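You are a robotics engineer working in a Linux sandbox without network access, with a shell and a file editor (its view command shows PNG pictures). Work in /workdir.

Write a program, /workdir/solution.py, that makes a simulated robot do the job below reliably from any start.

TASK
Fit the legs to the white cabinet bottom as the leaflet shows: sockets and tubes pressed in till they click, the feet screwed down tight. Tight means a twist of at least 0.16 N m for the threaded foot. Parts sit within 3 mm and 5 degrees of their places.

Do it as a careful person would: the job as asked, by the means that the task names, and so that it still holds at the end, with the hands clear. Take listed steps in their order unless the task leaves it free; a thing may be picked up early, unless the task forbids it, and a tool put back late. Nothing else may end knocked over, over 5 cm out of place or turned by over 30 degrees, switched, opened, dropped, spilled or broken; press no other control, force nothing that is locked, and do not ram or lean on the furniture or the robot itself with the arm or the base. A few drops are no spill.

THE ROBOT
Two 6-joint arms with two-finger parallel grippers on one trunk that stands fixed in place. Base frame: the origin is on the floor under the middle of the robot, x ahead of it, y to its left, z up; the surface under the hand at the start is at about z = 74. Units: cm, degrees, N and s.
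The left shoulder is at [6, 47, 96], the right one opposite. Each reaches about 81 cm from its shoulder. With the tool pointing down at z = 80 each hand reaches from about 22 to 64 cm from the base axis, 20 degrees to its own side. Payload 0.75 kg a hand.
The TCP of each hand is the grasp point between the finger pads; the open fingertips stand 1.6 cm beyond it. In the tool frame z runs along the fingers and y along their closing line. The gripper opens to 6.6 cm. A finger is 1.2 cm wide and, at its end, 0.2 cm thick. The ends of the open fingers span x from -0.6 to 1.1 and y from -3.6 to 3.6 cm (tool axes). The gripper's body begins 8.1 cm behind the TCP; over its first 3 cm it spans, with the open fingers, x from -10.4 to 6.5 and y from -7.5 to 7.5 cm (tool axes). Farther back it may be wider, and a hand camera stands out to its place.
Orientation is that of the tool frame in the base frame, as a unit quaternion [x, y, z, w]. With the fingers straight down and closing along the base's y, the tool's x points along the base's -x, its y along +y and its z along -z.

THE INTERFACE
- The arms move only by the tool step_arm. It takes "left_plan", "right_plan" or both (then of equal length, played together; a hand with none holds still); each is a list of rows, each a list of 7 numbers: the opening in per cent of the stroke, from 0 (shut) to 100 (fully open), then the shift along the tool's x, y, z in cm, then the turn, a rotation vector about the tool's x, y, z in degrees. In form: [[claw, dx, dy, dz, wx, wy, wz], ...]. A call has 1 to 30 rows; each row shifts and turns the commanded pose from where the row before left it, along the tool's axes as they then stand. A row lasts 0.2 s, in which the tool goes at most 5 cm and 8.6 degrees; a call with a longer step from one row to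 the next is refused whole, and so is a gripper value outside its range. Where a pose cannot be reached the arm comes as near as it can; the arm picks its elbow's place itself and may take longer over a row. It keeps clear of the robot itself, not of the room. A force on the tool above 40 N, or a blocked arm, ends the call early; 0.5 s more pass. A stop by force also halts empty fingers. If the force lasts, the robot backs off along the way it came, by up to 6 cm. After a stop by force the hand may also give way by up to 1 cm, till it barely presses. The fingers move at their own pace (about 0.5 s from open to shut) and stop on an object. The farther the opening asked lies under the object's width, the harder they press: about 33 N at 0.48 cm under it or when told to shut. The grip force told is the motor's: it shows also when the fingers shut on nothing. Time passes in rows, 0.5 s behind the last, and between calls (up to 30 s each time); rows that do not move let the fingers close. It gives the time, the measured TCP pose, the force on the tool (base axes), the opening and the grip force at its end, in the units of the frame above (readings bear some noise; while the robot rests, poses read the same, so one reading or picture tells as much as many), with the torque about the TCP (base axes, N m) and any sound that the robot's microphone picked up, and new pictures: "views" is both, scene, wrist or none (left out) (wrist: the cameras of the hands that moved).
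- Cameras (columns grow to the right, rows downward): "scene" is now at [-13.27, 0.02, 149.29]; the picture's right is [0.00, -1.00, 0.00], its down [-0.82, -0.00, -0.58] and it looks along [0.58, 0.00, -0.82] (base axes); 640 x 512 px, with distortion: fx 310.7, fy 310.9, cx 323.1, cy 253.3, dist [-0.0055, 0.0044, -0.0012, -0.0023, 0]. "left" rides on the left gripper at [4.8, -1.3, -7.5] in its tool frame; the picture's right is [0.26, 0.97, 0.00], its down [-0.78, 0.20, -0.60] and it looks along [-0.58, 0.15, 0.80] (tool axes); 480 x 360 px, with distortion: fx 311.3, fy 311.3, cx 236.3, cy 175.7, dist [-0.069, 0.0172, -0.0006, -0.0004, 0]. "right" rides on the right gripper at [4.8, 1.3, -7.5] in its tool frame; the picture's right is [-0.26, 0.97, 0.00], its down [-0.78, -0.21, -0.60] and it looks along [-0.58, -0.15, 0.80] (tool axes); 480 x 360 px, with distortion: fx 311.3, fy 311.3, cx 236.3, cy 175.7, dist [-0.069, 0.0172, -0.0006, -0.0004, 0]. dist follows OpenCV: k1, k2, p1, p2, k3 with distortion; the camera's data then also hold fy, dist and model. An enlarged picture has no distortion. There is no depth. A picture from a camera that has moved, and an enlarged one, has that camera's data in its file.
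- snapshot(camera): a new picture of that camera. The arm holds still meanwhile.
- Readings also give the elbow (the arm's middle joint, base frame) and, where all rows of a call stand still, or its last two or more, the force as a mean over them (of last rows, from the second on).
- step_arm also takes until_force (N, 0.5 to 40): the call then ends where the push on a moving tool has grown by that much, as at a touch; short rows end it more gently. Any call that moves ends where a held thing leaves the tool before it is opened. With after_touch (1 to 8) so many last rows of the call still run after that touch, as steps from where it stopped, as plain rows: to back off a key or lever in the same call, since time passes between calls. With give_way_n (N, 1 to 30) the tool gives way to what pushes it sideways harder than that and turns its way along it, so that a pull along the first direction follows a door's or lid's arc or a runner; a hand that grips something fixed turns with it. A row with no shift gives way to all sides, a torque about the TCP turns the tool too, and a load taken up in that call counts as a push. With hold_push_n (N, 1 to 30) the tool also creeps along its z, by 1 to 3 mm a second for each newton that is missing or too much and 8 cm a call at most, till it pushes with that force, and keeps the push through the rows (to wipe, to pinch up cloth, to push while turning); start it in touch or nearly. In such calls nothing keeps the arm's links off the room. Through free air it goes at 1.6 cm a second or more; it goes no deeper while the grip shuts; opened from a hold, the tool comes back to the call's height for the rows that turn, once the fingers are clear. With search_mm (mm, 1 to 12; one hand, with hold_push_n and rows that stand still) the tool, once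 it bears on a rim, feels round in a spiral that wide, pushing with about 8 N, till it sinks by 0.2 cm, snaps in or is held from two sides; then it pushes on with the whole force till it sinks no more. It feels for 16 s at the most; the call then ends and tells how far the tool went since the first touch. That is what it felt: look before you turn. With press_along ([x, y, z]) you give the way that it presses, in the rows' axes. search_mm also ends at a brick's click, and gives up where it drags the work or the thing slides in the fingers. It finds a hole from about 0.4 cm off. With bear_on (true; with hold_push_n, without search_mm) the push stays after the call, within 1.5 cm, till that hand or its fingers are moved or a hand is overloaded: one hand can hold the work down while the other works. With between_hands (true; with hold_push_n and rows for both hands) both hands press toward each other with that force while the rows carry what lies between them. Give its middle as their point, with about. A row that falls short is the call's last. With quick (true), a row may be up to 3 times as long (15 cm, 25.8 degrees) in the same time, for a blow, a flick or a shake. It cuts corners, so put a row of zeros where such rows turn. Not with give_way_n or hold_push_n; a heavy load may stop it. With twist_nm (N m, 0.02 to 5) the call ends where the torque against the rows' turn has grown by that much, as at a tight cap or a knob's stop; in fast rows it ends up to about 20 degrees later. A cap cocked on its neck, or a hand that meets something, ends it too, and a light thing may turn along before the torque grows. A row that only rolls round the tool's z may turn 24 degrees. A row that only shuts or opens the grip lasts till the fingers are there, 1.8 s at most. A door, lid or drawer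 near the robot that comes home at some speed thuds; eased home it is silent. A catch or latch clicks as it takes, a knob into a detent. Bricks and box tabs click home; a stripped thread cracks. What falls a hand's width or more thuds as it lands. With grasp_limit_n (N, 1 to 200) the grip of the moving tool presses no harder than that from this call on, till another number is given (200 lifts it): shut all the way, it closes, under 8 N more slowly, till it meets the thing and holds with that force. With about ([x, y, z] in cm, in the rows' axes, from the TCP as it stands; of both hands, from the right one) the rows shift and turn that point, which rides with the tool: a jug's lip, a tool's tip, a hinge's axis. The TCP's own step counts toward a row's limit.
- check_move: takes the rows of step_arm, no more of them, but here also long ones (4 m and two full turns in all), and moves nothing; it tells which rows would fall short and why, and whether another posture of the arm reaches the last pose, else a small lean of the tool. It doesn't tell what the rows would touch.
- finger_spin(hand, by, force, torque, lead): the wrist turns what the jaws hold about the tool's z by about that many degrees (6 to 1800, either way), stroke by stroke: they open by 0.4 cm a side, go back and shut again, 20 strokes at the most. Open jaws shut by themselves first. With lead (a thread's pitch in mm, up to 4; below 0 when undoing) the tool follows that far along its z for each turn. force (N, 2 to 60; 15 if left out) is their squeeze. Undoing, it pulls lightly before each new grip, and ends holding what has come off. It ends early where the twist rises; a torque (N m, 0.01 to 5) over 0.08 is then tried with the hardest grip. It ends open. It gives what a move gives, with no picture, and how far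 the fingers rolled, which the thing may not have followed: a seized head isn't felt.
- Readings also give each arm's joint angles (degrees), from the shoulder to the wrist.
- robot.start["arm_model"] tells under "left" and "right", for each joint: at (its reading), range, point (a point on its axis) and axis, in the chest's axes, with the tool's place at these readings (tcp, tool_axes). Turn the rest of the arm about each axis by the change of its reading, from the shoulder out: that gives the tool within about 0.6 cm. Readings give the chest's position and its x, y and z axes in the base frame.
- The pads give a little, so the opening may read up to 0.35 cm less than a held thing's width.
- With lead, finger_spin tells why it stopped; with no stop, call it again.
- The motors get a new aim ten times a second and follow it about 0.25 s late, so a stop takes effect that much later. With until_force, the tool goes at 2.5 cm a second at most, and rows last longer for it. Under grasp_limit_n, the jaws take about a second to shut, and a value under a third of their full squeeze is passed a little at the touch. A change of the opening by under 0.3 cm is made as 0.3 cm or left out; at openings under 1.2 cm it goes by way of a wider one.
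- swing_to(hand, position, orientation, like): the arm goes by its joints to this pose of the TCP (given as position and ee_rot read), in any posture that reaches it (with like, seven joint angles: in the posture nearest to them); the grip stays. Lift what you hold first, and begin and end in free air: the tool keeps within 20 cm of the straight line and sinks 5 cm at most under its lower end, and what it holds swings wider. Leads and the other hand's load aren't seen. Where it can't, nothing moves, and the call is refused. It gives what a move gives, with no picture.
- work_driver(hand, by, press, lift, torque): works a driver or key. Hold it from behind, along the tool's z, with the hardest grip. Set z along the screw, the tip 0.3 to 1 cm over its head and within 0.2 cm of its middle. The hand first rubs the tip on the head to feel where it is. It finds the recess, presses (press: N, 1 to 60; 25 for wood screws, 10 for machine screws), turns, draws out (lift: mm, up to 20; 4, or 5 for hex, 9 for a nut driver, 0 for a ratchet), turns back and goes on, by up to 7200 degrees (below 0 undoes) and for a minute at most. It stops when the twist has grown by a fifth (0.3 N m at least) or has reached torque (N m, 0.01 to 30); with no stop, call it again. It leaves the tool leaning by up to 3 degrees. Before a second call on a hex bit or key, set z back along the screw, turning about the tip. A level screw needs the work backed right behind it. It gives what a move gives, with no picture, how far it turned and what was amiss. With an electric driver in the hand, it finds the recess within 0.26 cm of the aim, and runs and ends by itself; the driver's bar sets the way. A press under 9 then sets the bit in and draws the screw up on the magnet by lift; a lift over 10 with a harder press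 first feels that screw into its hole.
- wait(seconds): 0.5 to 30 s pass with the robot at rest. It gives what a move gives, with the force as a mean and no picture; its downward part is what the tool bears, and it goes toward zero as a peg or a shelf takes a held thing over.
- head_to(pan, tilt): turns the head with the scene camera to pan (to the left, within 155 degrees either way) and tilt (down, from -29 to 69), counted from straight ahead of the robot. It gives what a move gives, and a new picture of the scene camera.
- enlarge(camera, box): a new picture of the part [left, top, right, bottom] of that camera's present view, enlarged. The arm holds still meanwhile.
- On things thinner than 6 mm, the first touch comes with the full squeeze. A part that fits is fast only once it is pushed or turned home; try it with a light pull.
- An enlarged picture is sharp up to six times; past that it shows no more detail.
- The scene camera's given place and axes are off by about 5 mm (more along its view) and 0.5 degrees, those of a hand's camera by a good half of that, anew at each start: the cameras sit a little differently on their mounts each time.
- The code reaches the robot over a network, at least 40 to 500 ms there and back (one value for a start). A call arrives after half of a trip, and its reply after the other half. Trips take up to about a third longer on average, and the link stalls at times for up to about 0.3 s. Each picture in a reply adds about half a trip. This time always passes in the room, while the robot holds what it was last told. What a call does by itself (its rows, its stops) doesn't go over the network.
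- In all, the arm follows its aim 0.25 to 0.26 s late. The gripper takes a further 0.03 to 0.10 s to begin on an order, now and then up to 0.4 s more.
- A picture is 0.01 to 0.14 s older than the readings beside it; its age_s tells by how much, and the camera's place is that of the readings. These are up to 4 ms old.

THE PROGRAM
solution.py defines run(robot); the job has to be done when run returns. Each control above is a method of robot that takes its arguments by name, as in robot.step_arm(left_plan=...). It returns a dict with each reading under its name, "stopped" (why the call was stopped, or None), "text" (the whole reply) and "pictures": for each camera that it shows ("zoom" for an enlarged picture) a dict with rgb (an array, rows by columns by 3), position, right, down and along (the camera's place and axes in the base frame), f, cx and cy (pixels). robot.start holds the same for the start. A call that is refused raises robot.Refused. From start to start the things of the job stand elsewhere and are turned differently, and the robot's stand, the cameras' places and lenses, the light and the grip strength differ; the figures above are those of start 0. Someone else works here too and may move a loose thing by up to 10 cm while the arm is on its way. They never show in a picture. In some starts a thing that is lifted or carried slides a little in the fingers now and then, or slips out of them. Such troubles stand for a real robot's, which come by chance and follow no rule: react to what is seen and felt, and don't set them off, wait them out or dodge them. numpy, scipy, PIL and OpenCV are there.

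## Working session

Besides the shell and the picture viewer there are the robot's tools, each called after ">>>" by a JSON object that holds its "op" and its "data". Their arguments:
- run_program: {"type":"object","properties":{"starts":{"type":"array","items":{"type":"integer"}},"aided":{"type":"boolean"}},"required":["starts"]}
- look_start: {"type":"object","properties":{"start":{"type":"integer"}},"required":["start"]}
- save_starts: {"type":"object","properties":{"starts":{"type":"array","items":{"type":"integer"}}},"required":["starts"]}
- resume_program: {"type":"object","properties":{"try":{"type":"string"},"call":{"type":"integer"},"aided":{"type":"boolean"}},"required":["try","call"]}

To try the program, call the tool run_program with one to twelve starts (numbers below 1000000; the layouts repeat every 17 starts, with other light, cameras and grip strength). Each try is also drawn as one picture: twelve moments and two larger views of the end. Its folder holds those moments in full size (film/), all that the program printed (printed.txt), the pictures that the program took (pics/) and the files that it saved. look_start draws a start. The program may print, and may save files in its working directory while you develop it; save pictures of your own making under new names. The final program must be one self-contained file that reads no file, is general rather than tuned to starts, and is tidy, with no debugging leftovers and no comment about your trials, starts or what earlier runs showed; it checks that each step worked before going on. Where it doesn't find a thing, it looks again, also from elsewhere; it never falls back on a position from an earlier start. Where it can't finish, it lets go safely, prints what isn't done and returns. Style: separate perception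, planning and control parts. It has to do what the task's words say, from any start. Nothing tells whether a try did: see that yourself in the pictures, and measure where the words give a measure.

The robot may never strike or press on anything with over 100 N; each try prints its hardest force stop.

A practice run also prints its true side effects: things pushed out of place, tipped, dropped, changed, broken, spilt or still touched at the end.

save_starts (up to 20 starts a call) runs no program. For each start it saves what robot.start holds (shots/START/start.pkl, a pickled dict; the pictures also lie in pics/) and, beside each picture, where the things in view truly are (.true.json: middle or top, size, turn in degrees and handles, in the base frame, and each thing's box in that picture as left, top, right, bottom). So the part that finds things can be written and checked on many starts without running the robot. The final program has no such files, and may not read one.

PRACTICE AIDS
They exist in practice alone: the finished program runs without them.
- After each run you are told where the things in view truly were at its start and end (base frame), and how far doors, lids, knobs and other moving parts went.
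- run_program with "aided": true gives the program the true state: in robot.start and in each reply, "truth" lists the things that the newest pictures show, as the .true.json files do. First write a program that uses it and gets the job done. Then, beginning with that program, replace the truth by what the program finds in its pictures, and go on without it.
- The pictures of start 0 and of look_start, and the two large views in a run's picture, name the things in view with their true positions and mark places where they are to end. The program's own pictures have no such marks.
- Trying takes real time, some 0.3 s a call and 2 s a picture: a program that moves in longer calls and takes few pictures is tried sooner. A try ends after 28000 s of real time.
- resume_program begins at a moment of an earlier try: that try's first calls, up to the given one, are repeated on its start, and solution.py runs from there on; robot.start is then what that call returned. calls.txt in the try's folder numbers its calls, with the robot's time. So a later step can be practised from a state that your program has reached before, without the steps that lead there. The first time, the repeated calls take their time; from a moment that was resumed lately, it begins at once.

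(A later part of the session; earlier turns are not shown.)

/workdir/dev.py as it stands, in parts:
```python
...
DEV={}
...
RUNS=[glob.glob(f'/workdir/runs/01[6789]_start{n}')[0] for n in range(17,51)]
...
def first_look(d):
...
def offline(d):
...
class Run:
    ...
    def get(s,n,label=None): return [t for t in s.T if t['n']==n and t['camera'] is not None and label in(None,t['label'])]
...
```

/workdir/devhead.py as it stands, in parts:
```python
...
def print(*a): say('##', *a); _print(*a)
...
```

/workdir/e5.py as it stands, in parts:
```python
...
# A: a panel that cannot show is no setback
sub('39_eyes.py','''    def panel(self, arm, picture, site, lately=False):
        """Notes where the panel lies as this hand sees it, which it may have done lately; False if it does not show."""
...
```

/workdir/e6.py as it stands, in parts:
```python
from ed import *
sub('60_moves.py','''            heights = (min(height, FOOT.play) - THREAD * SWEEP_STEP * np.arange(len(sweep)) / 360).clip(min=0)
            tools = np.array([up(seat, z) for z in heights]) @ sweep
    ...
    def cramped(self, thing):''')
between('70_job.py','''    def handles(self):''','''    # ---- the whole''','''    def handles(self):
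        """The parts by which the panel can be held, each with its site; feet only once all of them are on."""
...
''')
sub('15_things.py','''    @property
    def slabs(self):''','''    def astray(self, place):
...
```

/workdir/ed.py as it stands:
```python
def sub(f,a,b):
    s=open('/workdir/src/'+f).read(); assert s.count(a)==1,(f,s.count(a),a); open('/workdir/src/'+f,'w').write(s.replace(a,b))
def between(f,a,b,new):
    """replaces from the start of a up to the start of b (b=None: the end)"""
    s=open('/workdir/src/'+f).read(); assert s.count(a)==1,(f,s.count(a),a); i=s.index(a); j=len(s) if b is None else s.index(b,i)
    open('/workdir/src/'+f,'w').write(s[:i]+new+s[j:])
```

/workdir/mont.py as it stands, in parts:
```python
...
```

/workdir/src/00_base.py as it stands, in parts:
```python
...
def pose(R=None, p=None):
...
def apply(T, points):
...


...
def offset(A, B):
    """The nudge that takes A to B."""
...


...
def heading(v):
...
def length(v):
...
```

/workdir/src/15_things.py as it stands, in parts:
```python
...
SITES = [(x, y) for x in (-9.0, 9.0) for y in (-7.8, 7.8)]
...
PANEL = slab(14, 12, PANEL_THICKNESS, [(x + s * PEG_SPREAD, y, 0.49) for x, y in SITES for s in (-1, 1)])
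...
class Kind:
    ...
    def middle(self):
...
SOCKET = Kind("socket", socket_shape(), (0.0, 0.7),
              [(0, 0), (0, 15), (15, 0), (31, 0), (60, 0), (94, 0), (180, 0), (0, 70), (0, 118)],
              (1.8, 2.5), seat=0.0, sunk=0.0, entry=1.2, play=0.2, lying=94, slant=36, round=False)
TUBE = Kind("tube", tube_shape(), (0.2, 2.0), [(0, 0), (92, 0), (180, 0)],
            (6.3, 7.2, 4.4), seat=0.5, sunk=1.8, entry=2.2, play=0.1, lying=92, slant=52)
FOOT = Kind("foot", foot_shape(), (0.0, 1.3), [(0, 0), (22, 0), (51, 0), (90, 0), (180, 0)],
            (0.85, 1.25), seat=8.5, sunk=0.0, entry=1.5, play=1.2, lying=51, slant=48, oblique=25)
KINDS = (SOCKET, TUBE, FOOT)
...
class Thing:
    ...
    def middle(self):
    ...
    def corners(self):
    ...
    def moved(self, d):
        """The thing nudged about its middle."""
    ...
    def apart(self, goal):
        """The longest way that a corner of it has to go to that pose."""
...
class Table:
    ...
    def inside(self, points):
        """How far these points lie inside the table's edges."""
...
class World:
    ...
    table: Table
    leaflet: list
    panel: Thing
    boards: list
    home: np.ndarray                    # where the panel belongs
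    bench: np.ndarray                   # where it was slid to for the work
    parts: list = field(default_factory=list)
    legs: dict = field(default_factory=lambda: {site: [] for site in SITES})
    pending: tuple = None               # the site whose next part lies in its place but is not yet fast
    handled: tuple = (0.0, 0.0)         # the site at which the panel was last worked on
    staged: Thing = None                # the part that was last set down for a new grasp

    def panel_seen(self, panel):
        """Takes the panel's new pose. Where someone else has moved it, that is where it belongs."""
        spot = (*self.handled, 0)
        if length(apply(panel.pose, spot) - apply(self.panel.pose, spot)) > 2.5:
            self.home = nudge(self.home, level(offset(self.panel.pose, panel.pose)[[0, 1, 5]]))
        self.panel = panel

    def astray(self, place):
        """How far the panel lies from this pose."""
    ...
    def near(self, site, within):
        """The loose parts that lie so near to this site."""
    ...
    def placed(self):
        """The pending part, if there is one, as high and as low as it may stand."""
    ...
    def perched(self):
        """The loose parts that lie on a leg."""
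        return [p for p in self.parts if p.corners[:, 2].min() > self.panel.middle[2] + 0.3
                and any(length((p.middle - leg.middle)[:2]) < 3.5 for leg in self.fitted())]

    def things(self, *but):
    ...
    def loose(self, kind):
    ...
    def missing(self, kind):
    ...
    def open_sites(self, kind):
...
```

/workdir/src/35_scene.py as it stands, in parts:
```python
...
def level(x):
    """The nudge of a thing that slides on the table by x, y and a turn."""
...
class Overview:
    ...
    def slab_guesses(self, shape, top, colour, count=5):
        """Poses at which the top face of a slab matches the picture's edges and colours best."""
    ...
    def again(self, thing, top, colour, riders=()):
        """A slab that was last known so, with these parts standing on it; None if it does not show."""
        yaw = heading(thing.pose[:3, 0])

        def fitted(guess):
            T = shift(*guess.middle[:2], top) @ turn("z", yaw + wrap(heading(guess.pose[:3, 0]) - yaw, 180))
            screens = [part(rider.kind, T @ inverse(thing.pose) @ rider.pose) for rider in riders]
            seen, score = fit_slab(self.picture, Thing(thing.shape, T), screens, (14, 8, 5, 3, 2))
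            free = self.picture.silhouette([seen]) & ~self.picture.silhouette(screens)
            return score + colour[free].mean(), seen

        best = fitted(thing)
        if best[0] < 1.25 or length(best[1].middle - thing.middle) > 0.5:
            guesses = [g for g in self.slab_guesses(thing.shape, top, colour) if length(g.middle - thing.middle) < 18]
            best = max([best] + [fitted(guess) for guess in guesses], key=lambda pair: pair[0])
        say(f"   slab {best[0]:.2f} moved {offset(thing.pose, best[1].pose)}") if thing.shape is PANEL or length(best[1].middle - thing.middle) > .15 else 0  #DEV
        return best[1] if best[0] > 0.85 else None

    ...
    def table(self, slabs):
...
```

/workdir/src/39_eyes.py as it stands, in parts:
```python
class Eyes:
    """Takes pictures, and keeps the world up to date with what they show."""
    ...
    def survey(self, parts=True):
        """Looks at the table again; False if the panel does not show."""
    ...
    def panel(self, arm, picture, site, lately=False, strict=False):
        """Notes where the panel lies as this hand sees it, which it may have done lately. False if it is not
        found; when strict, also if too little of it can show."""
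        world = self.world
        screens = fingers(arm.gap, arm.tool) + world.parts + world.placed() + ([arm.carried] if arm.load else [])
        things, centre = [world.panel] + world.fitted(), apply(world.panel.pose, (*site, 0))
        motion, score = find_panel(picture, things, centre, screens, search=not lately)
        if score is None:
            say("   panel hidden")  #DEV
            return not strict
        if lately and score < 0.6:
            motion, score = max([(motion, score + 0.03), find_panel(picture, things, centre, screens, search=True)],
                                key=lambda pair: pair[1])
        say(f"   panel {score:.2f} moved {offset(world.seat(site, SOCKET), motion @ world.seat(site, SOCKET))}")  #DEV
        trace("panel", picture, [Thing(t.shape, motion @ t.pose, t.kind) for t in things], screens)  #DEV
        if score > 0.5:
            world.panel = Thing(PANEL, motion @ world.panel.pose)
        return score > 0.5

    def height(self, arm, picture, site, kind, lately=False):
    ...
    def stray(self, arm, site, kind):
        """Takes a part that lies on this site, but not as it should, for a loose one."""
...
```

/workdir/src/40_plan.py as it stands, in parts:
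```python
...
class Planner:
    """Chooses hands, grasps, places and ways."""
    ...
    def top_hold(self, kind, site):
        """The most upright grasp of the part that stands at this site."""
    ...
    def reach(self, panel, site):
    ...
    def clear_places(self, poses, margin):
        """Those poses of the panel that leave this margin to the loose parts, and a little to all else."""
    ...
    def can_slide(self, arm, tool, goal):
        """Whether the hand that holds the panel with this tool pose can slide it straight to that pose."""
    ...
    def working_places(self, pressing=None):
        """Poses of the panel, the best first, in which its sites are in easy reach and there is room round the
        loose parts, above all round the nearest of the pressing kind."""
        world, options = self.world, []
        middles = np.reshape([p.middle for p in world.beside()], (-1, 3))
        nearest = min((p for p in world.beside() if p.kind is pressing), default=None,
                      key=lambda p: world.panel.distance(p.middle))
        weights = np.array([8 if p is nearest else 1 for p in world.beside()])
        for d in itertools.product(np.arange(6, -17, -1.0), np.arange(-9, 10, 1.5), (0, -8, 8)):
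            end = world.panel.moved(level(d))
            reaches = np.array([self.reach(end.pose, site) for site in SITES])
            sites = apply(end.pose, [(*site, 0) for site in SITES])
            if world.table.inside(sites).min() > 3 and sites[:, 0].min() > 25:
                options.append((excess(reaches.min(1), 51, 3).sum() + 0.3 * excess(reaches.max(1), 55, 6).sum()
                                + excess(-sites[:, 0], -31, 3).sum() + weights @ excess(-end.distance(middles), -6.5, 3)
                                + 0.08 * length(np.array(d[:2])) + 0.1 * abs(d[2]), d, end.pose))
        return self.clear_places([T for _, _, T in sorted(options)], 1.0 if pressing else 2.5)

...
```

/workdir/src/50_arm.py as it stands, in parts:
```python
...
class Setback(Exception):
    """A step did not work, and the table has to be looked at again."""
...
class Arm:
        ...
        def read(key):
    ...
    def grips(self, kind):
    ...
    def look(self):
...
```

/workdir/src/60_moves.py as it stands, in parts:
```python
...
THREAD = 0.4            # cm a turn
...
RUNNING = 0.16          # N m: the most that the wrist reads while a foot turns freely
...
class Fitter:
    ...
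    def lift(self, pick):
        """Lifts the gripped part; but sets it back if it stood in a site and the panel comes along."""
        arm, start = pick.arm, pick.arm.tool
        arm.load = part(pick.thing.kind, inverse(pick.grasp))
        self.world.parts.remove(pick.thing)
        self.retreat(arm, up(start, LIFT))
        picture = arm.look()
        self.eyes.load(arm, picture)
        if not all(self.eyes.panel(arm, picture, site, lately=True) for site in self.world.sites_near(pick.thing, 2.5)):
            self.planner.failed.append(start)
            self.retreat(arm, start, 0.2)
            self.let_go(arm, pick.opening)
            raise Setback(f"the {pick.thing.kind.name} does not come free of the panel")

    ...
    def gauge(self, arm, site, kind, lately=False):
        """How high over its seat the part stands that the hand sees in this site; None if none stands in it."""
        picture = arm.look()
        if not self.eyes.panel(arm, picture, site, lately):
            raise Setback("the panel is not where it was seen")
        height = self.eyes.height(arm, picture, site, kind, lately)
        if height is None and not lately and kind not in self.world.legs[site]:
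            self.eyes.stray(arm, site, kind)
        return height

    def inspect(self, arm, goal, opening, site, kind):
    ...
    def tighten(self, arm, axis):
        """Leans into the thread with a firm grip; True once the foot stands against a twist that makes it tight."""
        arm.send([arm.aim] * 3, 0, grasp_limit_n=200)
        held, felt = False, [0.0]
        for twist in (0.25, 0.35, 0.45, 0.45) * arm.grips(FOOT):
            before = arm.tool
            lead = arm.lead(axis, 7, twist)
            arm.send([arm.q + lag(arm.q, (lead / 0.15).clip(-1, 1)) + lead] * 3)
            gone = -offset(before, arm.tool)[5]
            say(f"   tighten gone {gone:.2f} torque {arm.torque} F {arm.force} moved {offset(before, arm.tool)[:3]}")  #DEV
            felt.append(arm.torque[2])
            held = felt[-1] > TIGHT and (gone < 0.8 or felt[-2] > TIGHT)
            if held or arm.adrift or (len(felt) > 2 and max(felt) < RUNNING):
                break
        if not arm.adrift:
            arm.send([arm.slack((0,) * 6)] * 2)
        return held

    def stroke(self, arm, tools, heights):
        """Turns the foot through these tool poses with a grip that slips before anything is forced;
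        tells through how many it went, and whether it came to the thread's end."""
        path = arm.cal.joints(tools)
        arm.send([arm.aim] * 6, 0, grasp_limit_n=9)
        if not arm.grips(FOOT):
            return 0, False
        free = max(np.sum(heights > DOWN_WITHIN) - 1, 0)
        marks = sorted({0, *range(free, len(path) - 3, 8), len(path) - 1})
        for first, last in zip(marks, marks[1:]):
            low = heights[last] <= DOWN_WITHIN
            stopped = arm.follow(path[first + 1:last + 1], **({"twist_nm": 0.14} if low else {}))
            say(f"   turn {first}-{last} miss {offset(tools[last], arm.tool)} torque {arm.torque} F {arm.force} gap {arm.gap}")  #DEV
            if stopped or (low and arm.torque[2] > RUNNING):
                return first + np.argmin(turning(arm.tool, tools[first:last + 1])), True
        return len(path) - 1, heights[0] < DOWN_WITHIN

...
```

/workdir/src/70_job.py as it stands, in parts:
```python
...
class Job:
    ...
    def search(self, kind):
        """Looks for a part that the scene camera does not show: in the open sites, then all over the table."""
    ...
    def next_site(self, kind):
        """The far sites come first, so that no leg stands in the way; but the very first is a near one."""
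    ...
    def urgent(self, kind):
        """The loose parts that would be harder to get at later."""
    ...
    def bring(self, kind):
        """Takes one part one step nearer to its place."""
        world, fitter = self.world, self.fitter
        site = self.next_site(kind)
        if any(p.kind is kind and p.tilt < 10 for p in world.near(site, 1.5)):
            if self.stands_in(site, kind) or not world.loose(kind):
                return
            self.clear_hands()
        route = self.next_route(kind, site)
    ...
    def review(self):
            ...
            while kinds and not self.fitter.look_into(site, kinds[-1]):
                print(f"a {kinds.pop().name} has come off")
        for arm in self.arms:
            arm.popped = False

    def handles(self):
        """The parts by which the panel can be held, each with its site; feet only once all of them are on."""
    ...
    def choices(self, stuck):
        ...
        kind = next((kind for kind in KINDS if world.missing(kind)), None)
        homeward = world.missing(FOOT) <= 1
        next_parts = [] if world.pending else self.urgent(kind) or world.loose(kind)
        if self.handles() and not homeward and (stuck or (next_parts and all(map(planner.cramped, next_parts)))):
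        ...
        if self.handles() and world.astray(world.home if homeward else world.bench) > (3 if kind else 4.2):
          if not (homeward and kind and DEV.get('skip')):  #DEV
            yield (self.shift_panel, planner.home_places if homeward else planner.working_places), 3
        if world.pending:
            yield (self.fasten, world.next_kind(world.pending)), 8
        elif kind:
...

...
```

```bash
cd /workdir; cat > p1.py <<'EOF'
from ed import *
sub('35_scene.py','''        best = fitted(thing)
        if best[0] < 1.25 or length(best[1].middle - thing.middle) > 0.5:
            guesses = [g for g in self.slab_guesses(thing.shape, top, colour) if length(g.middle - thing.middle) < 18]
            best = max([best] + [fitted(guess) for guess in guesses], key=lambda pair: pair[0])
''','''        def better(best, guesses):
            return max([best] + [fitted(guess) for guess in guesses], key=lambda pair: pair[0])

        best = fitted(thing)
        if best[0] < 1.25 or thing.apart(best[1].pose) > 0.5:
            guesses = self.slab_guesses(thing.shape, top, colour)
            best = better(best, [guess for guess in guesses if length(guess.middle - thing.middle) < 18])
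        if best[0] < 1.7:       # an upper edge may have been laid on a lower one
            best = better(best, [best[1].moved(level((x, 0, 0))) for x in (-1.1, 1.1)])
''')
EOF
python3 p1.py; cat > x4.py <<'EOF'
from dev import *
R=Run('29:57')
S=[t for t in R.T if t['label']=='survey']
for t in S:
    if 500<t['n']<780: print(t['n'],t['panel'][:3,3],heading(t['panel'][:3,0]))
print(S[0].keys())
for n in range(722,730): print(n,R.L[n][0],list((R.L[n][2].get('pictures') or {}).keys()))
EOF
python3 x4.py; cat devlog.py | head -60; sed -n 395,445p runs/029_start57/dev.txt | cut -c1-200
```

```text
527 [ 47.92 -12.91  75.8 ] -178.0129254970827
728 [ 47.66 -13.67  75.8 ] 178.3144706995591
738 [ 46.55 -13.64  75.8 ] 178.31507230186654
746 [ 46.55 -13.64  75.8 ] 178.31589427056673
769 [ 46.39 -13.73  75.8 ] 177.67537384673136
dict_keys(['n', 'label', 'camera', 'things', 'screens', 'parts', 'panel'])
722 step_arm ['right']
723 step_arm []
724 step_arm []
725 swing_to []
726 enlarge ['zoom']
727 enlarge ['zoom']
728 enlarge ['zoom']
729 step_arm []
class Logged:
    def __init__(s, robot):
        s.r=robot; s.log=[('start',{},s.strip(robot.start))]; s.start=robot.start; s.Refused=robot.Refused
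    def strip(s,r):
        d=dict(r)
        if 'pictures' in d: d['pictures']={c:{k:v for k,v in p.items() if k!='rgb'} for c,p in (d['pictures'] or {}).items()}
        return d
    def __getattr__(s,name):
        def f(**kw):
            try: r=getattr(s.r,name)(**kw)
            except s.Refused as e:
                s.log.append((name,kw,{'refused':str(e)})); raise
            s.log.append((name,kw,s.strip(r))); return r
        return f
    def save(s):
        import pickle; pickle.dump(s.log,open('log.pkl','wb'))
 661   1144    stroke 55 total 880
 665   1150    panel 0.73 moved [-0.05  0.01 -0.01  0.    0.   -0.01]
 665   1150    height 0.75 miss [0.03 0.02 0.26] tilt 0.3 upright True
 668   1157    turn 0-11 miss [ 0.03 -0.03  0.03  0.15 -0.01  0.17] torque [ 0.23 -0.06  0.13] F [-14.9 -14.9  -0.8] gap 4.86
 668   1157    stroke 55 total 935
 672   1162    panel 0.74 moved [-0.03  0.02 -0.    0.    0.   -0.01]
 672   1162    height 0.76 miss [0.04 0.03 0.21] tilt 0.3 upright True
 675   1168    turn 0-2 miss [-0.06 -0.12 -0.57 -0.67  0.63  0.26] torque [-0.08  0.26  0.06] F [19.4 14.6 -3.6] gap 4.9
 676   1170    turn 2-11 miss [-0.07 -0.05 -0.57 -0.12  0.66 -0.14] torque [ 0.36 -0.07  0.13] F [-15.  -16.4  -2.9] gap 4.9
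 676   1170    stroke 55 total 990
 680   1175    panel hidden
 680   1175    height 0.75 miss [0.01 0.08 0.15] tilt 0.4 upright True
 683   1182    turn 0-8 miss [ 0.02 -0.06  0.06  0.09 -0.17  0.12] torque [ 0.26 -0.02  0.1 ] F [-13.8 -13.9  -0.1] gap 4.86
 684   1183    turn 8-11 miss [ 0.03 -0.03  0.07  0.1   0.06  0.02] torque [0.06 0.03 0.11] F [-5.4 -7.   0.2] gap 4.86
 684   1183    stroke 55 total 1045
 688   1189    panel 0.72 moved [-0.04  0.   -0.01  0.    0.   -0.  ]
 688   1189    height 0.75 miss [0.04 0.03 0.09] tilt 0.3 upright True
 691   1193    tighten gone 0.91 torque [0.35 0.07 0.03] F [-2.1  2.5 11.3] moved [-0.03 -0.05  0.01]
 692   1194    tighten gone 0.91 torque [ 0.17 -0.03  0.05] F [-1.   3.5 12.3] moved [ 0.   -0.04 -0.02]
 693   1195    stroke 0 total 1085
 697   1199    panel hidden
 697   1199    height 0.74 miss [0.03 0.08 0.08] tilt 0.3 upright True
 700   1206    turn 0-8 miss [ 0.12 -0.17 -0.46 -0.52  0.45  0.58] torque [ 0.24 -0.09  0.28] F [-14.4 -15.7  -2. ] gap 4.9
 700   1206    stroke 40 total 1125
 704   1211    panel 0.79 moved [ 0.1  -0.12 -0.02  0.01  0.02 -0.02]
 704   1211    height 0.75 miss [0.06 0.06 0.09] tilt 0.2 upright True
 707   1215    tighten gone 0.70 torque [0.68 0.15 0.3 ] F [-3.2 -0.9 10.2] moved [-0.03 -0.02  0.01]
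 708   1216    tighten gone 0.53 torque [0.39 0.05 0.3 ] F [ 0.6  3.1 10.7] moved [ 0.01 -0.07 -0.02]
 709   1218    tighten gone 1.09 torque [ 0.4  -0.18  0.28] F [-4.9 -0.2  9.7] moved [ 0.01 -0.07  0.01]
 710   1219    tighten gone 0.76 torque [ 0.31 -0.11  0.32] F [ 1.7  6.2 11.8] moved [ 0.   -0.04 -0.03]
 711   1220    stroke 0 total 1165
 715   1224    panel 0.74 moved [-0.   -0.18 -0.05  0.01  0.02 -0.01]
 715   1224    height 0.76 miss [0.06 0.06 0.09] tilt 0.2 upright True
 718   1230    turn 0-8 miss [ 0.05 -0.41 -0.66 -0.86  0.22  0.52] torque [ 0.31 -0.14  0.34] F [-13.1 -14.8  -0.3] gap 4.68
 718   1230    stroke 40 total 1205
 722   1235    panel 0.40 moved [-0.47 -0.88 -0.05  0.03  0.06  0.6 ]
 722   1235 ## the panel is not where it was seen
 728   1243    slab 1.52 moved [-0.25 -0.41  0.11  0.04 -0.06 -3.47]
 731   1256    panel hidden
 731   1256    height 0.14 miss [0.02 0.01 1.62] tilt 0.6 upright True
 732   1256    part 0.72 at [55.73 -6.08 84.27] tilt 0 off [-1.15  0.06 -1.53]
 733   1259 ## the foot is not in its place
 738   1265    slab 1.82 moved [-1.11  0.03  0.    0.    0.    0.  ]
 741   1280    panel 0.79 moved [-0.02 -0.01  0.03 -0.01  0.03 -0.22]
 741   1280    height 0.72 miss [ 0.02 -0.02 -0.03] tilt 0.6 upright True
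 746   1287    slab 1.83 moved [ 0.05 -0.03 -0.03  0.01 -0.03  0.22]
 749   1300    panel hidden
 749   1300    height 0.72 miss [ 0.05 -0.01  0.  ] tilt 0.3 upright True
 752   1307    turn 0-8 miss [-0.05 -0.07 -0.03 -0.39  0.07  0.7 ] torque [-0.12  0.26  0.15] F [16.1 12.7 -1.9] gap 4.9
 753   1308    ! None stopped in row 3 (right hand): the torque grew by the amount asked; the commanded pose is now the measured one
 753   1308    turn 8-12 miss [-0.   -0.18  0.01 -0.43  0.07 13.21] torque [-0.09 -0.03 -0.29] F [-6.  -4.6 -0.1] gap 4.93
```

```bash
cd /workdir; cat > p2.py <<'EOF'
from ed import *
# ghosts
sub('15_things.py','''        """The loose parts that lie on a leg."""
        return [p for p in self.parts if p.corners[:, 2].min() > self.panel.middle[2] + 0.3
                and any(length((p.middle - leg.middle)[:2]) < 3.5 for leg in self.fitted())]
''','''        """The loose parts that lie on a leg, but for those that have turned out to stand in their sites."""
        legs = self.fitted() + self.placed()
        return [p for p in self.parts if p.corners[:, 2].min() > self.panel.middle[2] + 0.3
                and any(length((p.middle - leg.middle)[:2]) < 3.5 for leg in self.fitted())
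                and not any(leg.kind is p.kind and length(p.middle - leg.middle) < 2.8 for leg in legs)]
''')
sub('15_things.py','''    pending: tuple = None               # the site whose next part lies in its place but is not yet fast
''','''    pending: tuple = None               # the site whose next part lies in its place but is not yet fast
    threaded: set = field(default_factory=set)      # the sites at which a foot has caught its thread
''')
sub('60_moves.py','''        if height is None and not lately and kind not in self.world.legs[site]:
            self.eyes.stray(arm, site, kind)
        return height
''','''        if height is None and not (lately or kind in world.legs[site] or site in world.threaded):
            self.eyes.stray(arm, site, kind)
        elif height is not None and kind is FOOT and height < FOOT.play - THREAD:
            world.threaded.add(site)
        return height
''')
sub('60_moves.py','''        picture = arm.look()
        if not self.eyes.panel(arm, picture, site, lately):
            raise Setback("the panel is not where it was seen")
        height =''','''        world, picture = self.world, arm.look()
        if not self.eyes.panel(arm, picture, site, lately):
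            raise Setback("the panel is not where it was seen")
        height =''')
sub('70_job.py','''                print(f"a {kinds.pop().name} has come off")
''','''                print(f"a {kinds.pop().name} has come off")
                self.world.threaded.discard(site)
''')
sub('70_job.py','''        if any(p.kind is kind and p.tilt < 10 for p in world.near(site, 1.5)):''',
'''        if any(p.kind is kind and (p.tilt < 10 or p in world.perched()) for p in world.near(site, 1.5)):''')
# panel fits
sub('39_eyes.py','''        if score > 0.5:
            world.panel = Thing(PANEL, motion @ world.panel.pose)
        return score > 0.5
''','''        found = score > 0.55 and abs((apply(motion, centre) - centre)[2]) < 0.4
        if found:
            world.panel = Thing(PANEL, motion @ world.panel.pose)
        return found
''')
# tighten
sub('60_moves.py','''        held, felt = False, [0.0]
        for twist in (0.25, 0.35, 0.45, 0.45) * arm.grips(FOOT):''','''        start, held, felt = arm.tool, False, [0.0]
        for twist in ([0.25, 0.35] + [0.45] * 10) * arm.grips(FOOT):''')
sub('60_moves.py','''            if held or arm.adrift or (len(felt) > 2 and max(felt) < RUNNING):
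                break''','''            runs_free = len(felt) > 2 and max(felt[-2:]) < RUNNING
            if held or runs_free or arm.adrift or length(offset(start, arm.tool)[:2]) > 0.5:
                break''')
sub('60_moves.py','''range(free, len(path) - 3, 8)''','''range(free, len(path) - 3, 6)''')
sub('70_job.py','''          if not (homeward and kind and DEV.get('skip')):  #DEV
''','')
EOF
python3 p2.py; cat > x4.py <<'EOF'
from dev import *
import re,collections
sc=[]
for f in sorted(glob.glob('runs/02[2-9]_*/dev.txt')):
    for l in open(f):
        m=re.search(r'panel (0\.\d+) moved \[(.*)\]',l)
        if m:
            s=float(m.group(1)); v=[float(x) for x in m.group(2).split()]
            sc.append(s)
            if 0.45<s<0.64: print(f[5:17],l.rstrip()[:120])
print(len(sc),np.percentile(sc,[1,2,5,10,50]))
EOF
python3 x4.py
```

```text
022_start17/  525    916    panel 0.60 moved [ 0.23 -1.38  0.01 -0.07 -0.54 -3.18]
022_start17/  695   1261    panel 0.63 moved [-0.03 -0.01  0.02  0.02  0.01 -0.  ]
022_start17/  737   1391    panel 0.60 moved [-0.1   0.11 -0.01 -0.01  0.01  0.18]
022_start17/  747   1413    panel 0.50 moved [-0.03  0.08 -0.01 -0.   -0.1  -0.18]
022_start17/  754   1428    panel 0.53 moved [-0.02 -0.01  0.08  0.04  0.02  0.02]
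022_start17/  819   1556    panel 0.62 moved [-0.    0.01  0.02  0.04  0.08  0.04]
023_start27/  595   1053    panel 0.56 moved [ 0.09 -0.26 -0.   -0.15 -0.07  0.42]
023_start27/  636   1135    panel 0.52 moved [ 0.1   0.58 -0.22 -0.26  0.49  1.12]
023_start27/  661   1185    panel 0.63 moved [ 0.04 -0.08 -0.05  0.06  0.03  0.15]
023_start27/  668   1192    panel 0.56 moved [ 0.07 -0.43 -0.18  0.14  0.34 -0.64]
023_start31/  571   1056    panel 0.62 moved [-0.05  0.08 -0.01  0.   -0.03 -0.02]
023_start31/  578   1073    panel 0.62 moved [-0.01 -0.04 -0.01  0.01  0.01 -0.07]
023_start31/  585   1090    panel 0.62 moved [ 0.03  0.01  0.01  0.02  0.02 -0.02]
023_start31/  592   1106    panel 0.60 moved [-0.03  0.08  0.02 -0.01 -0.03  0.  ]
023_start31/  599   1122    panel 0.61 moved [-0.03  0.06 -0.03 -0.01 -0.   -0.01]
023_start31/  616   1147    panel 0.60 moved [-0.13  0.13  0.01  0.03  0.03 -0.01]
023_start32/  452    762    panel 0.60 moved [ 0.02  0.   -0.01 -0.02 -0.   -0.08]
023_start32/  612   1069    panel 0.52 moved [ 0.33 -0.86 -0.02  0.42 -0.01 -3.3 ]
023_start32/  677   1222    panel 0.55 moved [-0.18  0.49  0.14 -0.31  0.31 -4.65]
024_start22/  590   1145    panel 0.63 moved [-0.16 -0.32 -0.11 -0.1   0.01 -1.68]
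024_start22/  765   1520    panel 0.60 moved [-0.33  0.08 -0.1  -0.03  0.03 -0.12]
024_start22/  772   1532    panel 0.51 moved [-0.3   0.32 -0.08 -0.12 -0.03  2.01]
024_start22/  782   1546    panel 0.55 moved [-0.34  0.06  0.01  0.11  0.01 -0.56]
024_start22/  789   1558    panel 0.54 moved [-0.3   0.23  0.09 -0.26 -0.26  1.48]
024_start22/  796   1568    panel 0.62 moved [-0.1  -0.03  0.03  0.12  0.06 -0.71]
024_start22/  890   1778    panel 0.62 moved [-0.   -0.07 -0.01  0.01  0.04 -0.23]
024_start25/  563   1076    panel 0.63 moved [ 0.01  0.04 -0.03 -0.01  0.    0.18]
024_start30/  486    804    panel 0.49 moved [-0.64 -0.09 -0.07  0.09  0.59 -1.66]
024_start30/  509    840    panel 0.48 moved [-0.65 -0.13 -0.    0.26 -0.21 -1.86]
025_start17/  554    941    panel 0.62 moved [-1.14 -1.69  0.02 -0.1   0.14 -5.86]
025_start23/  212    502    panel 0.62 moved [ 0.02 -0.09  0.05 -0.04  0.09  1.22]
025_start30/  114    199    panel 0.62 moved [ 0.02  0.01  0.01  0.01 -0.   -0.06]
025_start33/  233    406    panel 0.63 moved [-0.    0.01  0.    0.   -0.    0.03]
025_start33/  527    976    panel 0.62 moved [-0.14 -0.16 -0.11 -0.17 -0.   -1.15]
028_start24/  674   1375    panel 0.61 moved [ 0.    0.08 -0.02 -0.01 -0.    0.  ]
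028_start27/  758   1413    panel 0.52 moved [-0.64  0.19  0.04  0.01 -0.01  1.84]
028_start27/  899   1772    panel 0.57 moved [-0.58 -0.18 -0.05  0.54 -0.19  2.35]
029_start53/  127    299    panel 0.63 moved [-0.02 -0.   -0.01 -0.01  0.    0.05]
029_start57/  897   1634    panel 0.47 moved [-0.   -0.05  0.03 -0.03 -0.06  0.09]
029_start57/  913   1680    panel 0.48 moved [ 0.   -0.03  0.02  0.02 -0.03  0.04]
029_start57/  928   1713    panel 0.48 moved [ 0.02 -0.04 -0.03  0.08  0.21  0.14]
029_start57/  940   1735    panel 0.61 moved [ 0.3  -0.02  0.06 -0.16  0.32  0.82]
2170 [0.41 0.6  0.66 0.7  0.77]
```

```bash
cd /workdir; cat > x4.py <<'EOF'
from dev import *
R=Run('29:57')
class RB:
    def __init__(s): s.q=[]
    def head_to(s,**k): return s.nxt('head_to')
    def enlarge(s,**k): return s.nxt('enlarge')
    def nxt(s,name):
        s.i=next(i for i in range(s.i+1,len(R.L)) if R.L[i][0]==name)
        out={}
        for c,p in R.L[s.i][2]['pictures'].items():
            d=dict(p); d['rgb']=cv2.imread(p['file'])[...,::-1]; out[c]=d
        return {'pictures':out}
rb=RB(); rb.i=0
E=Eyes(rb); W=E.first_look()
for s in SITES: W.legs[s]=[SOCKET,TUBE]
S={t['n']:t for t in R.T if t['label']=='survey'}
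T=[t for t in R.T if t['label']=='panel' and t['n']==715][0]
W.panel=Thing(PANEL,T['things'][0][1])
W.pending=max(SITES,key=lambda s:apply(W.panel.pose,(*s,0))[:2]@(1,.3))
rb.i=725; t=time.time(); E.survey(parts=False); print(W.panel.middle,time.time()-t)
EOF
python3 x4.py
cat > x5.py <<'EOF'
from dev import *
import multiprocessing as mp
src=open('src/40_plan.py').read()
def one(k):
    W,arms=offline(RUNS[17+k]); PL=Planner(W,arms)
    W.parts=[p for k_ in KINDS for p in W.loose(k_)[:4]]
    home=W.panel
    W.legs[SITES[0]]=[SOCKET]
    W.panel=Thing(PANEL,PL.working_places()[0])
    r0=np.sort(np.array([PL.reach(W.panel.pose,s) for s in SITES]).min(1))[::-1]
    d0=offset(home.pose,W.panel.pose)[[0,1,5]]
    W.parts=W.loose(FOOT)
    for s in SITES: W.legs[s]=[SOCKET,TUBE]
    out=f'{k:2d} {d0.round(1)!s:20} {r0.round(1)[:2]}'
    edges=W.table.edges
    for m in (3,1,0):
        W.table=Table([(n,l+3-m) for n,l in edges])
        T=PL.working_places()[0]
        d=offset(W.panel.pose,T)[[0,1,5]]; r=np.sort(np.array([PL.reach(T,s) for s in SITES]).min(1))[::-1][:2]
        out+=f' | {d.round(1)!s:20} {r.round(1)}'
    print(out,flush=True)
with mp.Pool(2) as P: P.map(one,range(17),1)
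EOF
OMP_NUM_THREADS=1 python3 x5.py | sort -n
```

```text
   slab 1.82 moved [-1.35 -0.38  0.11  0.04 -0.06 -3.47]
[ 46.55 -13.64  75.8 ] 2.2625772953033447
 0 [-10.   0.   0.]     [58.  56.8] | [0. 0. 0.]           [58.  56.8] | [-2.   1.5  0. ]     [56.3 55.5] | [-3.   1.5  0. ]     [55.6 54.7]
 1 [-9.  0.  8.]        [56.7 52.3] | [0. 3. 0.]           [54.5 54.3] | [-1.  3.  0.]        [53.8 53.5] | [-1.  3.  0.]        [53.8 53.5]
 2 [-10.    4.5   0. ]  [60.4 50.2] | [ 0. -9.  0.]        [61.7 54.6] | [-2. -9.  0.]        [60.3 53. ] | [-3. -9.  0.]        [59.6 52.2]
 3 [-6.  0.  0.]        [57.4 54.9] | [0. 0. 0.]           [57.4 54.9] | [-1.  0.  0.]        [56.7 54.2] | [-1.  0.  0.]        [56.7 54.2]
 4 [-9.  0.  0.]        [57.5 52. ] | [0.  4.5 0. ]        [55.  54.2] | [-1.   4.5  0. ]     [54.3 53.5] | [-1.   4.5  0. ]     [54.3 53.5]
 5 [-10.   0.   0.]     [62.2 60.9] | [0. 0. 0.]           [62.2 60.9] | [-2.   1.5  0. ]     [60.3 59.7] | [-3.   1.5  0. ]     [59.5 58.9]
 6 [-6. -3.  8.]        [66.7 58.9] | [0. 0. 0.]           [66.7 58.9] | [-2.  0.  0.]        [65.2 57.1] | [-3.  0.  0.]        [64.5 56.2]
 7 [-9.  -1.5  8. ]     [58.3 48.2] | [0. 6. 0.]           [56.  51.4] | [0. 6. 0.]           [56.  51.4] | [0. 6. 0.]           [56.  51.4]
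 8 [-10.   0.   0.]     [54.  53.9] | [0. 0. 0.]           [54.  53.9] | [0. 0. 0.]           [54.  53.9] | [0. 0. 0.]           [54.  53.9]
 9 [-10.   0.   0.]     [59.5 51.1] | [1. 6. 0.]           [56.8 51.5] | [1. 6. 0.]           [56.8 51.5] | [1. 6. 0.]           [56.8 51.5]
10 [-8.   4.5 -8. ]     [64.9 54.8] | [-1. -9. -8.]        [61.2 60.2] | [-3. -9. -8.]        [59.7 58.7] | [-4. -9. -8.]        [58.9 57.9]
11 [-10.   0.   0.]     [54.2 53.2] | [0.  1.5 0. ]        [55.3 52.2] | [0.  1.5 0. ]        [55.3 52.2] | [0.  1.5 0. ]        [55.3 52.2]
12 [-9.  0.  0.]        [62.4 53.2] | [0. 6. 0.]           [60.1 54. ] | [-2.  6.  0.]        [58.6 52.5] | [-3.  6.  0.]        [58.  51.7]
13 [-8.  0.  8.]        [59.3 51.8] | [0. 3. 0.]           [57.2 49.2] | [-1.  3.  0.]        [56.5 48.7] | [-1.  3.  0.]        [56.5 48.7]
14 [0. 0. 0.]           [63.3 58.3] | [-9.   4.5  0. ]     [54.4 53.6] | [-9.   4.5  0. ]     [54.4 53.6] | [-9.   4.5  0. ]     [54.4 53.6]
15 [-10.   0.   0.]     [63.  53.5] | [0. 6. 0.]           [60.  54.9] | [-2.  6.  0.]        [58.6 53.4] | [-3.  6.  0.]        [57.9 52.6]
16 [-13.   0.   0.]     [59.9 53.7] | [ 0.  -4.5  0. ]     [56.7 56.6] | [-2.  -4.5  0. ]     [55.3 55.2] | [-2.  -4.5  0. ]     [55.3 55.2]
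```

```bash
cd /workdir; cat > p3.py <<'EOF'
from ed import *
sub('40_plan.py','''        loose parts, above all round the nearest of the pressing kind."""
        world, options = self.world, []
''','''        loose parts, above all round the nearest of the pressing kind. Sites that are yet to be pressed on
        stay well over the table."""
        world, options = self.world, []
        margin, unfinished = 3 if world.missing(TUBE) else 1, [s for s in SITES if FOOT not in world.legs[s]]
''')
sub('40_plan.py','''            reaches = np.array([self.reach(end.pose, site) for site in SITES])
            sites = apply(end.pose, [(*site, 0) for site in SITES])
            if world.table.inside(sites).min() > 3 and''','''            reaches = np.array([self.reach(end.pose, site) for site in unfinished])
            sites = apply(end.pose, [(*site, 0) for site in SITES])
            if world.table.inside(sites).min() > margin and''')
between('70_job.py','''        homeward = world.missing(FOOT) <= 1
''','''        if world.pending:
            yield (self.fasten''','''        if self.handles() and world.missing(FOOT) > 1:
            next_parts = [] if world.pending else self.urgent(kind) or world.loose(kind)
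            if stuck or (next_parts and all(map(planner.cramped, next_parts))):
                yield (self.shift_panel, planner.working_places, kind), 2
            stretched = kind is FOOT and next_parts and planner.reach(world.panel.pose, self.next_site(kind)).min() > 60
            if stretched or world.astray(world.bench) > 3:
                yield (self.shift_panel, planner.working_places), 2
        elif self.handles() and world.astray(world.home) > (3 if kind else 4.2):
            yield (self.shift_panel, planner.home_places), 3
''')
EOF
python3 p3.py; cat > x5.py <<'EOF'
from dev import *
import multiprocessing as mp
def one(k):
    W,arms=offline(RUNS[17+k]); PL=Planner(W,arms)
    W.parts=[p for k_ in KINDS for p in W.loose(k_)[:4]]
    home=W.panel
    W.legs[SITES[0]]=[SOCKET]
    W.panel=Thing(PANEL,PL.working_places()[0])
    rr=lambda:{s:PL.reach(W.panel.pose,s).min() for s in W.open_sites(FOOT)}
    W.parts=W.loose(FOOT)
    for s in SITES: W.legs[s]=[SOCKET,TUBE]
    out=f'{k:2d} {offset(home.pose,W.panel.pose)[[0,1,5]].round(1)!s:18}'
    for n in range(2):
        out+=f' || {max(rr().values()):.1f}'
        for it in range(2):
            if max(rr().values())>60:
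                holds=sorted([PL.top_hold(TUBE,s) for s in W.open_sites(FOOT)],key=lambda h:h.cost)
                T=next(T for T in PL.working_places() for h in holds if np.isfinite(h.cost) and PL.can_slide(h.arm,h.tool,T))
                if W.panel.apart(T)>1.2: W.panel=Thing(PANEL,T); out+=f' -> {offset(home.pose,T)[[0,1,5]].round(1)} {max(rr().values()):.1f}'
        r=rr(); W.legs[max(r,key=r.get)].append(FOOT)
    print(out,flush=True)
with mp.Pool(2) as P: P.map(one,[2,5,6,10,12,14,15,16],1)
EOF
OMP_NUM_THREADS=1 python3 x5.py | sort -n
```

```text
 2 [-10.    4.5   0. ] || 60.4 -> [-12.   -4.5   0. ] 60.3 -> [-12.  -6.   0.] 59.2 || 53.9
 5 [-10.   0.   0.]   || 62.2 -> [-12.    1.5   0. ] 60.3 || 59.7
 6 [-6. -3.  8.]      || 66.7 -> [-8. -3.  8.] 65.2 || 57.1
10 [-8.   4.5 -8. ]   || 64.9 -> [-11.   -4.5 -16. ] 59.7 || 58.7
12 [-9.  0.  0.]      || 62.4 -> [-11.   6.   0.] 58.6 || 52.5
14 [0. 0. 0.]         || 63.3 -> [-9.   4.5  0. ] 54.4 || 53.6
15 [-10.   0.   0.]   || 63.0 -> [-12.   6.   0.] 58.6 || 53.4
16 [-13.   0.   0.]   || 59.9 || 53.7
```

```bash
cd /workdir; cat > x6.py <<'EOF'
from dev import *
k=6
W,arms=offline(RUNS[17+k]); PL=Planner(W,arms)
W.parts=[p for k_ in KINDS for p in W.loose(k_)[:4]]
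home=W.panel; print(home.middle,heading(home.pose[:3,0]),[b.middle for b in W.boards],W.table.edges)
W.legs[SITES[0]]=[SOCKET]
W.panel=Thing(PANEL,PL.working_places()[0])
W.parts=W.loose(FOOT); print([p.middle for p in W.parts])
for s in SITES: W.legs[s]=[SOCKET,TUBE]
o=[]
for d in itertools.product(np.arange(4,-9,-1.),np.arange(-12,13,1.5),(0,-8,8,-16,16,-24,24)):
    e=W.panel.moved(level(d)); sites=apply(e.pose,[(*s,0) for s in SITES])
    if W.table.inside(sites).min()>1:
        r=np.sort([PL.reach(e.pose,s).min() for s in SITES])[::-1]
        o.append((r[0],d,r,e.pose))
o.sort(key=lambda a:a[0]); ok=PL.clear_places([a[3] for a in o],2.5)
for a in o[:6]: print(np.array(a[1]),a[2],any(a[3] is T for T in ok))
for a in [a for a in o if any(a[3] is T for T in ok)][:12]: print('ok',np.array(a[1]),a[2])
EOF
python3 x6.py
```

```text
[54.4  -9.18 75.8 ] 176.14953095273106 [array([ 56.11, -35.42,  76.7 ]), array([55.73, 26.63, 76.7 ])] [(array([-1., -0.,  0.]), np.float64(-34.8761729329762)), (array([-0.,  1.,  0.]), np.float64(56.34372378642529)), (array([ 0.01, -1.  ,  0.  ]), np.float64(66.39207081499619))]
[array([ 43.16, -48.11,  75.64]), array([ 47.17, -40.58,  76.7 ]), array([ 55.68, -40.51,  76.7 ]), array([ 55.64, -30.27,  76.7 ])]
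[  0. -12.  24.] [57.7  57.66 39.94 39.9 ] False
[ -1. -12.  16.] [57.7  55.73 40.59 37.73] False
[ -2. -12.   0.] [57.96 52.35 43.   35.08] False
[ -2. -12.  -8.] [58.23 50.94 44.66 34.63] False
[ -1. -12.   8.] [58.34 54.58 42.12 36.73] False
[  0. -12.  16.] [58.52 56.67 41.34 38.68] False
ok [-3.  10.5  0. ] [62.49 62.08 51.16 48.18]
ok [-3. 12.  0.] [63.01 61.54 49.95 49.34]
ok [-2.  10.5  0. ] [63.26 62.87 51.75 48.83]
ok [-2.  9.  8.] [63.53 62.56 53.6  47.77]
ok [-2.   7.5  8. ] [63.55 62.64 54.85 46.7 ]
ok [-2. 12.  0.] [63.79 62.32 50.55 49.97]
ok [-2. 12. -8.] [63.95 62.16 50.26 50.25]
ok [-1.  6. 16.] [64.03 63.65 54.27 46.84]
ok [-1.  10.5  0. ] [64.03 63.67 52.35 49.49]
ok [-2.  9.  0.] [64.22 61.97 52.96 47.71]
ok [-1.   7.5  8. ] [64.3  63.45 55.4  47.42]
ok [-1.  9.  8.] [64.33 63.33 54.16 48.47]
```

```bash
cd /workdir; cat t2.py | head -70; cat build.py; cat devhead.py
```

```text
from dev import *
import multiprocessing as mp
class Fit_:
    """stands in for the fitter: slides the panel at once"""
    def __init__(s,W,PL): s.W,s.PL,s.s=W,PL,''
    def take_hold(s,site,kind):
        pk=s.PL.top_hold(kind,site); pk.arm.q=pk.arm.cal.joints(pk.tool); return pk
    def let_go(s,*a): pass
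    def slide_panel(s,arm,site,places):
        W=s.W; P0=W.panel.pose; goal=next((T for T in places if s.PL.can_slide(arm,arm.tool,T)),P0)
        riders=[p for p in W.parts if p not in W.beside()]
        W.panel=Thing(PANEL,goal); W.bench=goal
        for p in riders: W.parts[W.parts.index(p)]=part(p.kind,goal@inverse(P0)@p.pose)
        s.s+=f" <{offset(P0,goal)[[0,1,5]].round(1)} home {offset(W.home,goal)[[0,1,5]].round(1)}> "
def one(d):
    W,arms=offline(d); PL=Planner(W,arms); t0=time.time()
    J=Job.__new__(Job); J.world,J.planner,J.arms=W,PL,arms; F=J.fitter=Fit_(W,PL)
    W.parts=[p for k in KINDS for p in W.loose(k)[:4]]
    counts,setbacks=defaultdict(Counter),0
    while True:
        tried=counts[len(W.fitted())]
        step=next((step for step,most in J.choices(setbacks>2) if tried[step]<most),None)
        if step is None: break
        tried[step]+=1
        if step[0].__name__=='shift_panel': F.s+='S'; step[0](*step[1:]); setbacks=0; continue
        if step[0].__name__!='bring': F.s+=step[0].__name__; break
        kind=step[1]; site=J.next_site(kind); R=J.next_route(kind,site); pk=R.pick
        if not np.isfinite(pk.cost):
            F.s+='INF '; setbacks+=1
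            if tried[step]>7: break
            continue
        setbacks=0
        pk.arm.q=pk.arm.cal.joints(pk.tool)
        if pk.roll.any(): F.s+=f'R{length(pk.roll):.1f}'+('!' if PL.straddle(pk.arm,pk.thing) is None else '')
        W.parts.remove(pk.thing)
        pl=PL.best_place(pk.arm,kind,inverse(pk.grasp),R.targets); T=pl.pose
        F.s+=f"{pk.arm.name[0]}{pk.cost:.0f}"+('n' if pk.opening<openings(kind)[0] else '')
        if kind is FOOT: F.s+=f"v{angle(apply(pk.grasp@pk.arm.cal.mount(),(0,0,0))-(0,0,1.5),UP):.0f}"
        if pl.target.site:
            W.legs[site].append(kind)
            if len(W.fitted())==1:
                pk.arm.q=pk.arm.cal.joints(T@pk.grasp); F.slide_panel(pk.arm,site,PL.working_places())
            if kind is FOOT:
                a,sw=PL.strokes(W.seat(site,FOOT)); F.s+=f"[{5*len(sw)},{lean(sw[0]):.0f}]"
            F.s+=' '
        else:
            W.staged=part(kind,T); W.parts.append(W.staged); F.s+=('L' if W.staged.tilt>5 else 'U')+('p' if W.panel.covers(W.staged.middle) else '')
    print(int(d[-2:])%17,round(time.time()-t0),'OK' if len(W.fitted())==12 else 'FAILED',F.s,flush=True)
with mp.Pool(2) as P: P.map(one,[RUNS[17+int(a)] for a in sys.argv[1:] or range(17)],1)
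"""python3 build.py            : the plain solution.py from src/
python3 build.py dev N [files] : with logging, giving up after N setbacks"""
import glob,sys
parts=[open(f).read() for f in sorted(glob.glob('/workdir/src/[0-9]*.py'))]
text='\n\n\n'.join(p.strip('\n') for p in parts)+'\n'
if len(sys.argv)>1:
    text+=f'\nMAX_SETBACKS={sys.argv[2]}\n'+open('/workdir/devlog.py').read()+'\n'+''.join(open(f).read()+'\n' for f in sys.argv[3:])+open('/workdir/devhead.py').read()
else:
    text=''.join(l for l in text.splitlines(True) if not l.rstrip().endswith('#DEV'))
open('/workdir/solution.py','w').write(text)
import pickle, time, traceback
np.set_printoptions(precision=2, suppress=True, linewidth=200)
DEV = dict(robot=None, trace=[], setbacks=0, n=0)
def now():
    for _, _, r in DEV['robot'].log[::-1]:
        if 'time' in r: return r['time']
def say(*a):
    if DEV['robot']: DEV.setdefault('out', open('dev.txt', 'a')).write(f"{len(DEV['robot'].log)-1:4d} {now():6.0f} " + ' '.join(map(str, a)) + '\n'); DEV['out'].flush()
_print = print
def print(*a): say('##', *a); _print(*a)
def setback():
    DEV['setbacks'] += 1
    if DEV['setbacks'] > MAX_SETBACKS: raise SystemExit('too many setbacks')
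def trace(label, picture=None, things=(), screens=(), **data):
    if not DEV['robot']: return
    n = len(DEV['robot'].log) - 1
    DEV['trace'].append(dict(n=n, label=label, camera=picture and picture.camera, things=[(t.kind and t.kind.name, t.pose) for t in things],
                             screens=[(t.kind.name if t.kind else 'panel' if t.shape is PANEL else 'board' if t.shape is BOARD else t.shape.corners, t.pose) for t in screens], **data))
_run = run
def run(robot):
    DEV['robot'] = robot = Logged(robot); t0 = time.time()
    try: _run(robot)
    except SystemExit as e: print(e)
    except Exception: print(traceback.format_exc())
    finally:
        robot.save(); pickle.dump(DEV['trace'], open('trace.pkl', 'wb')); print('real', round(time.time() - t0), 'sim', now())
```

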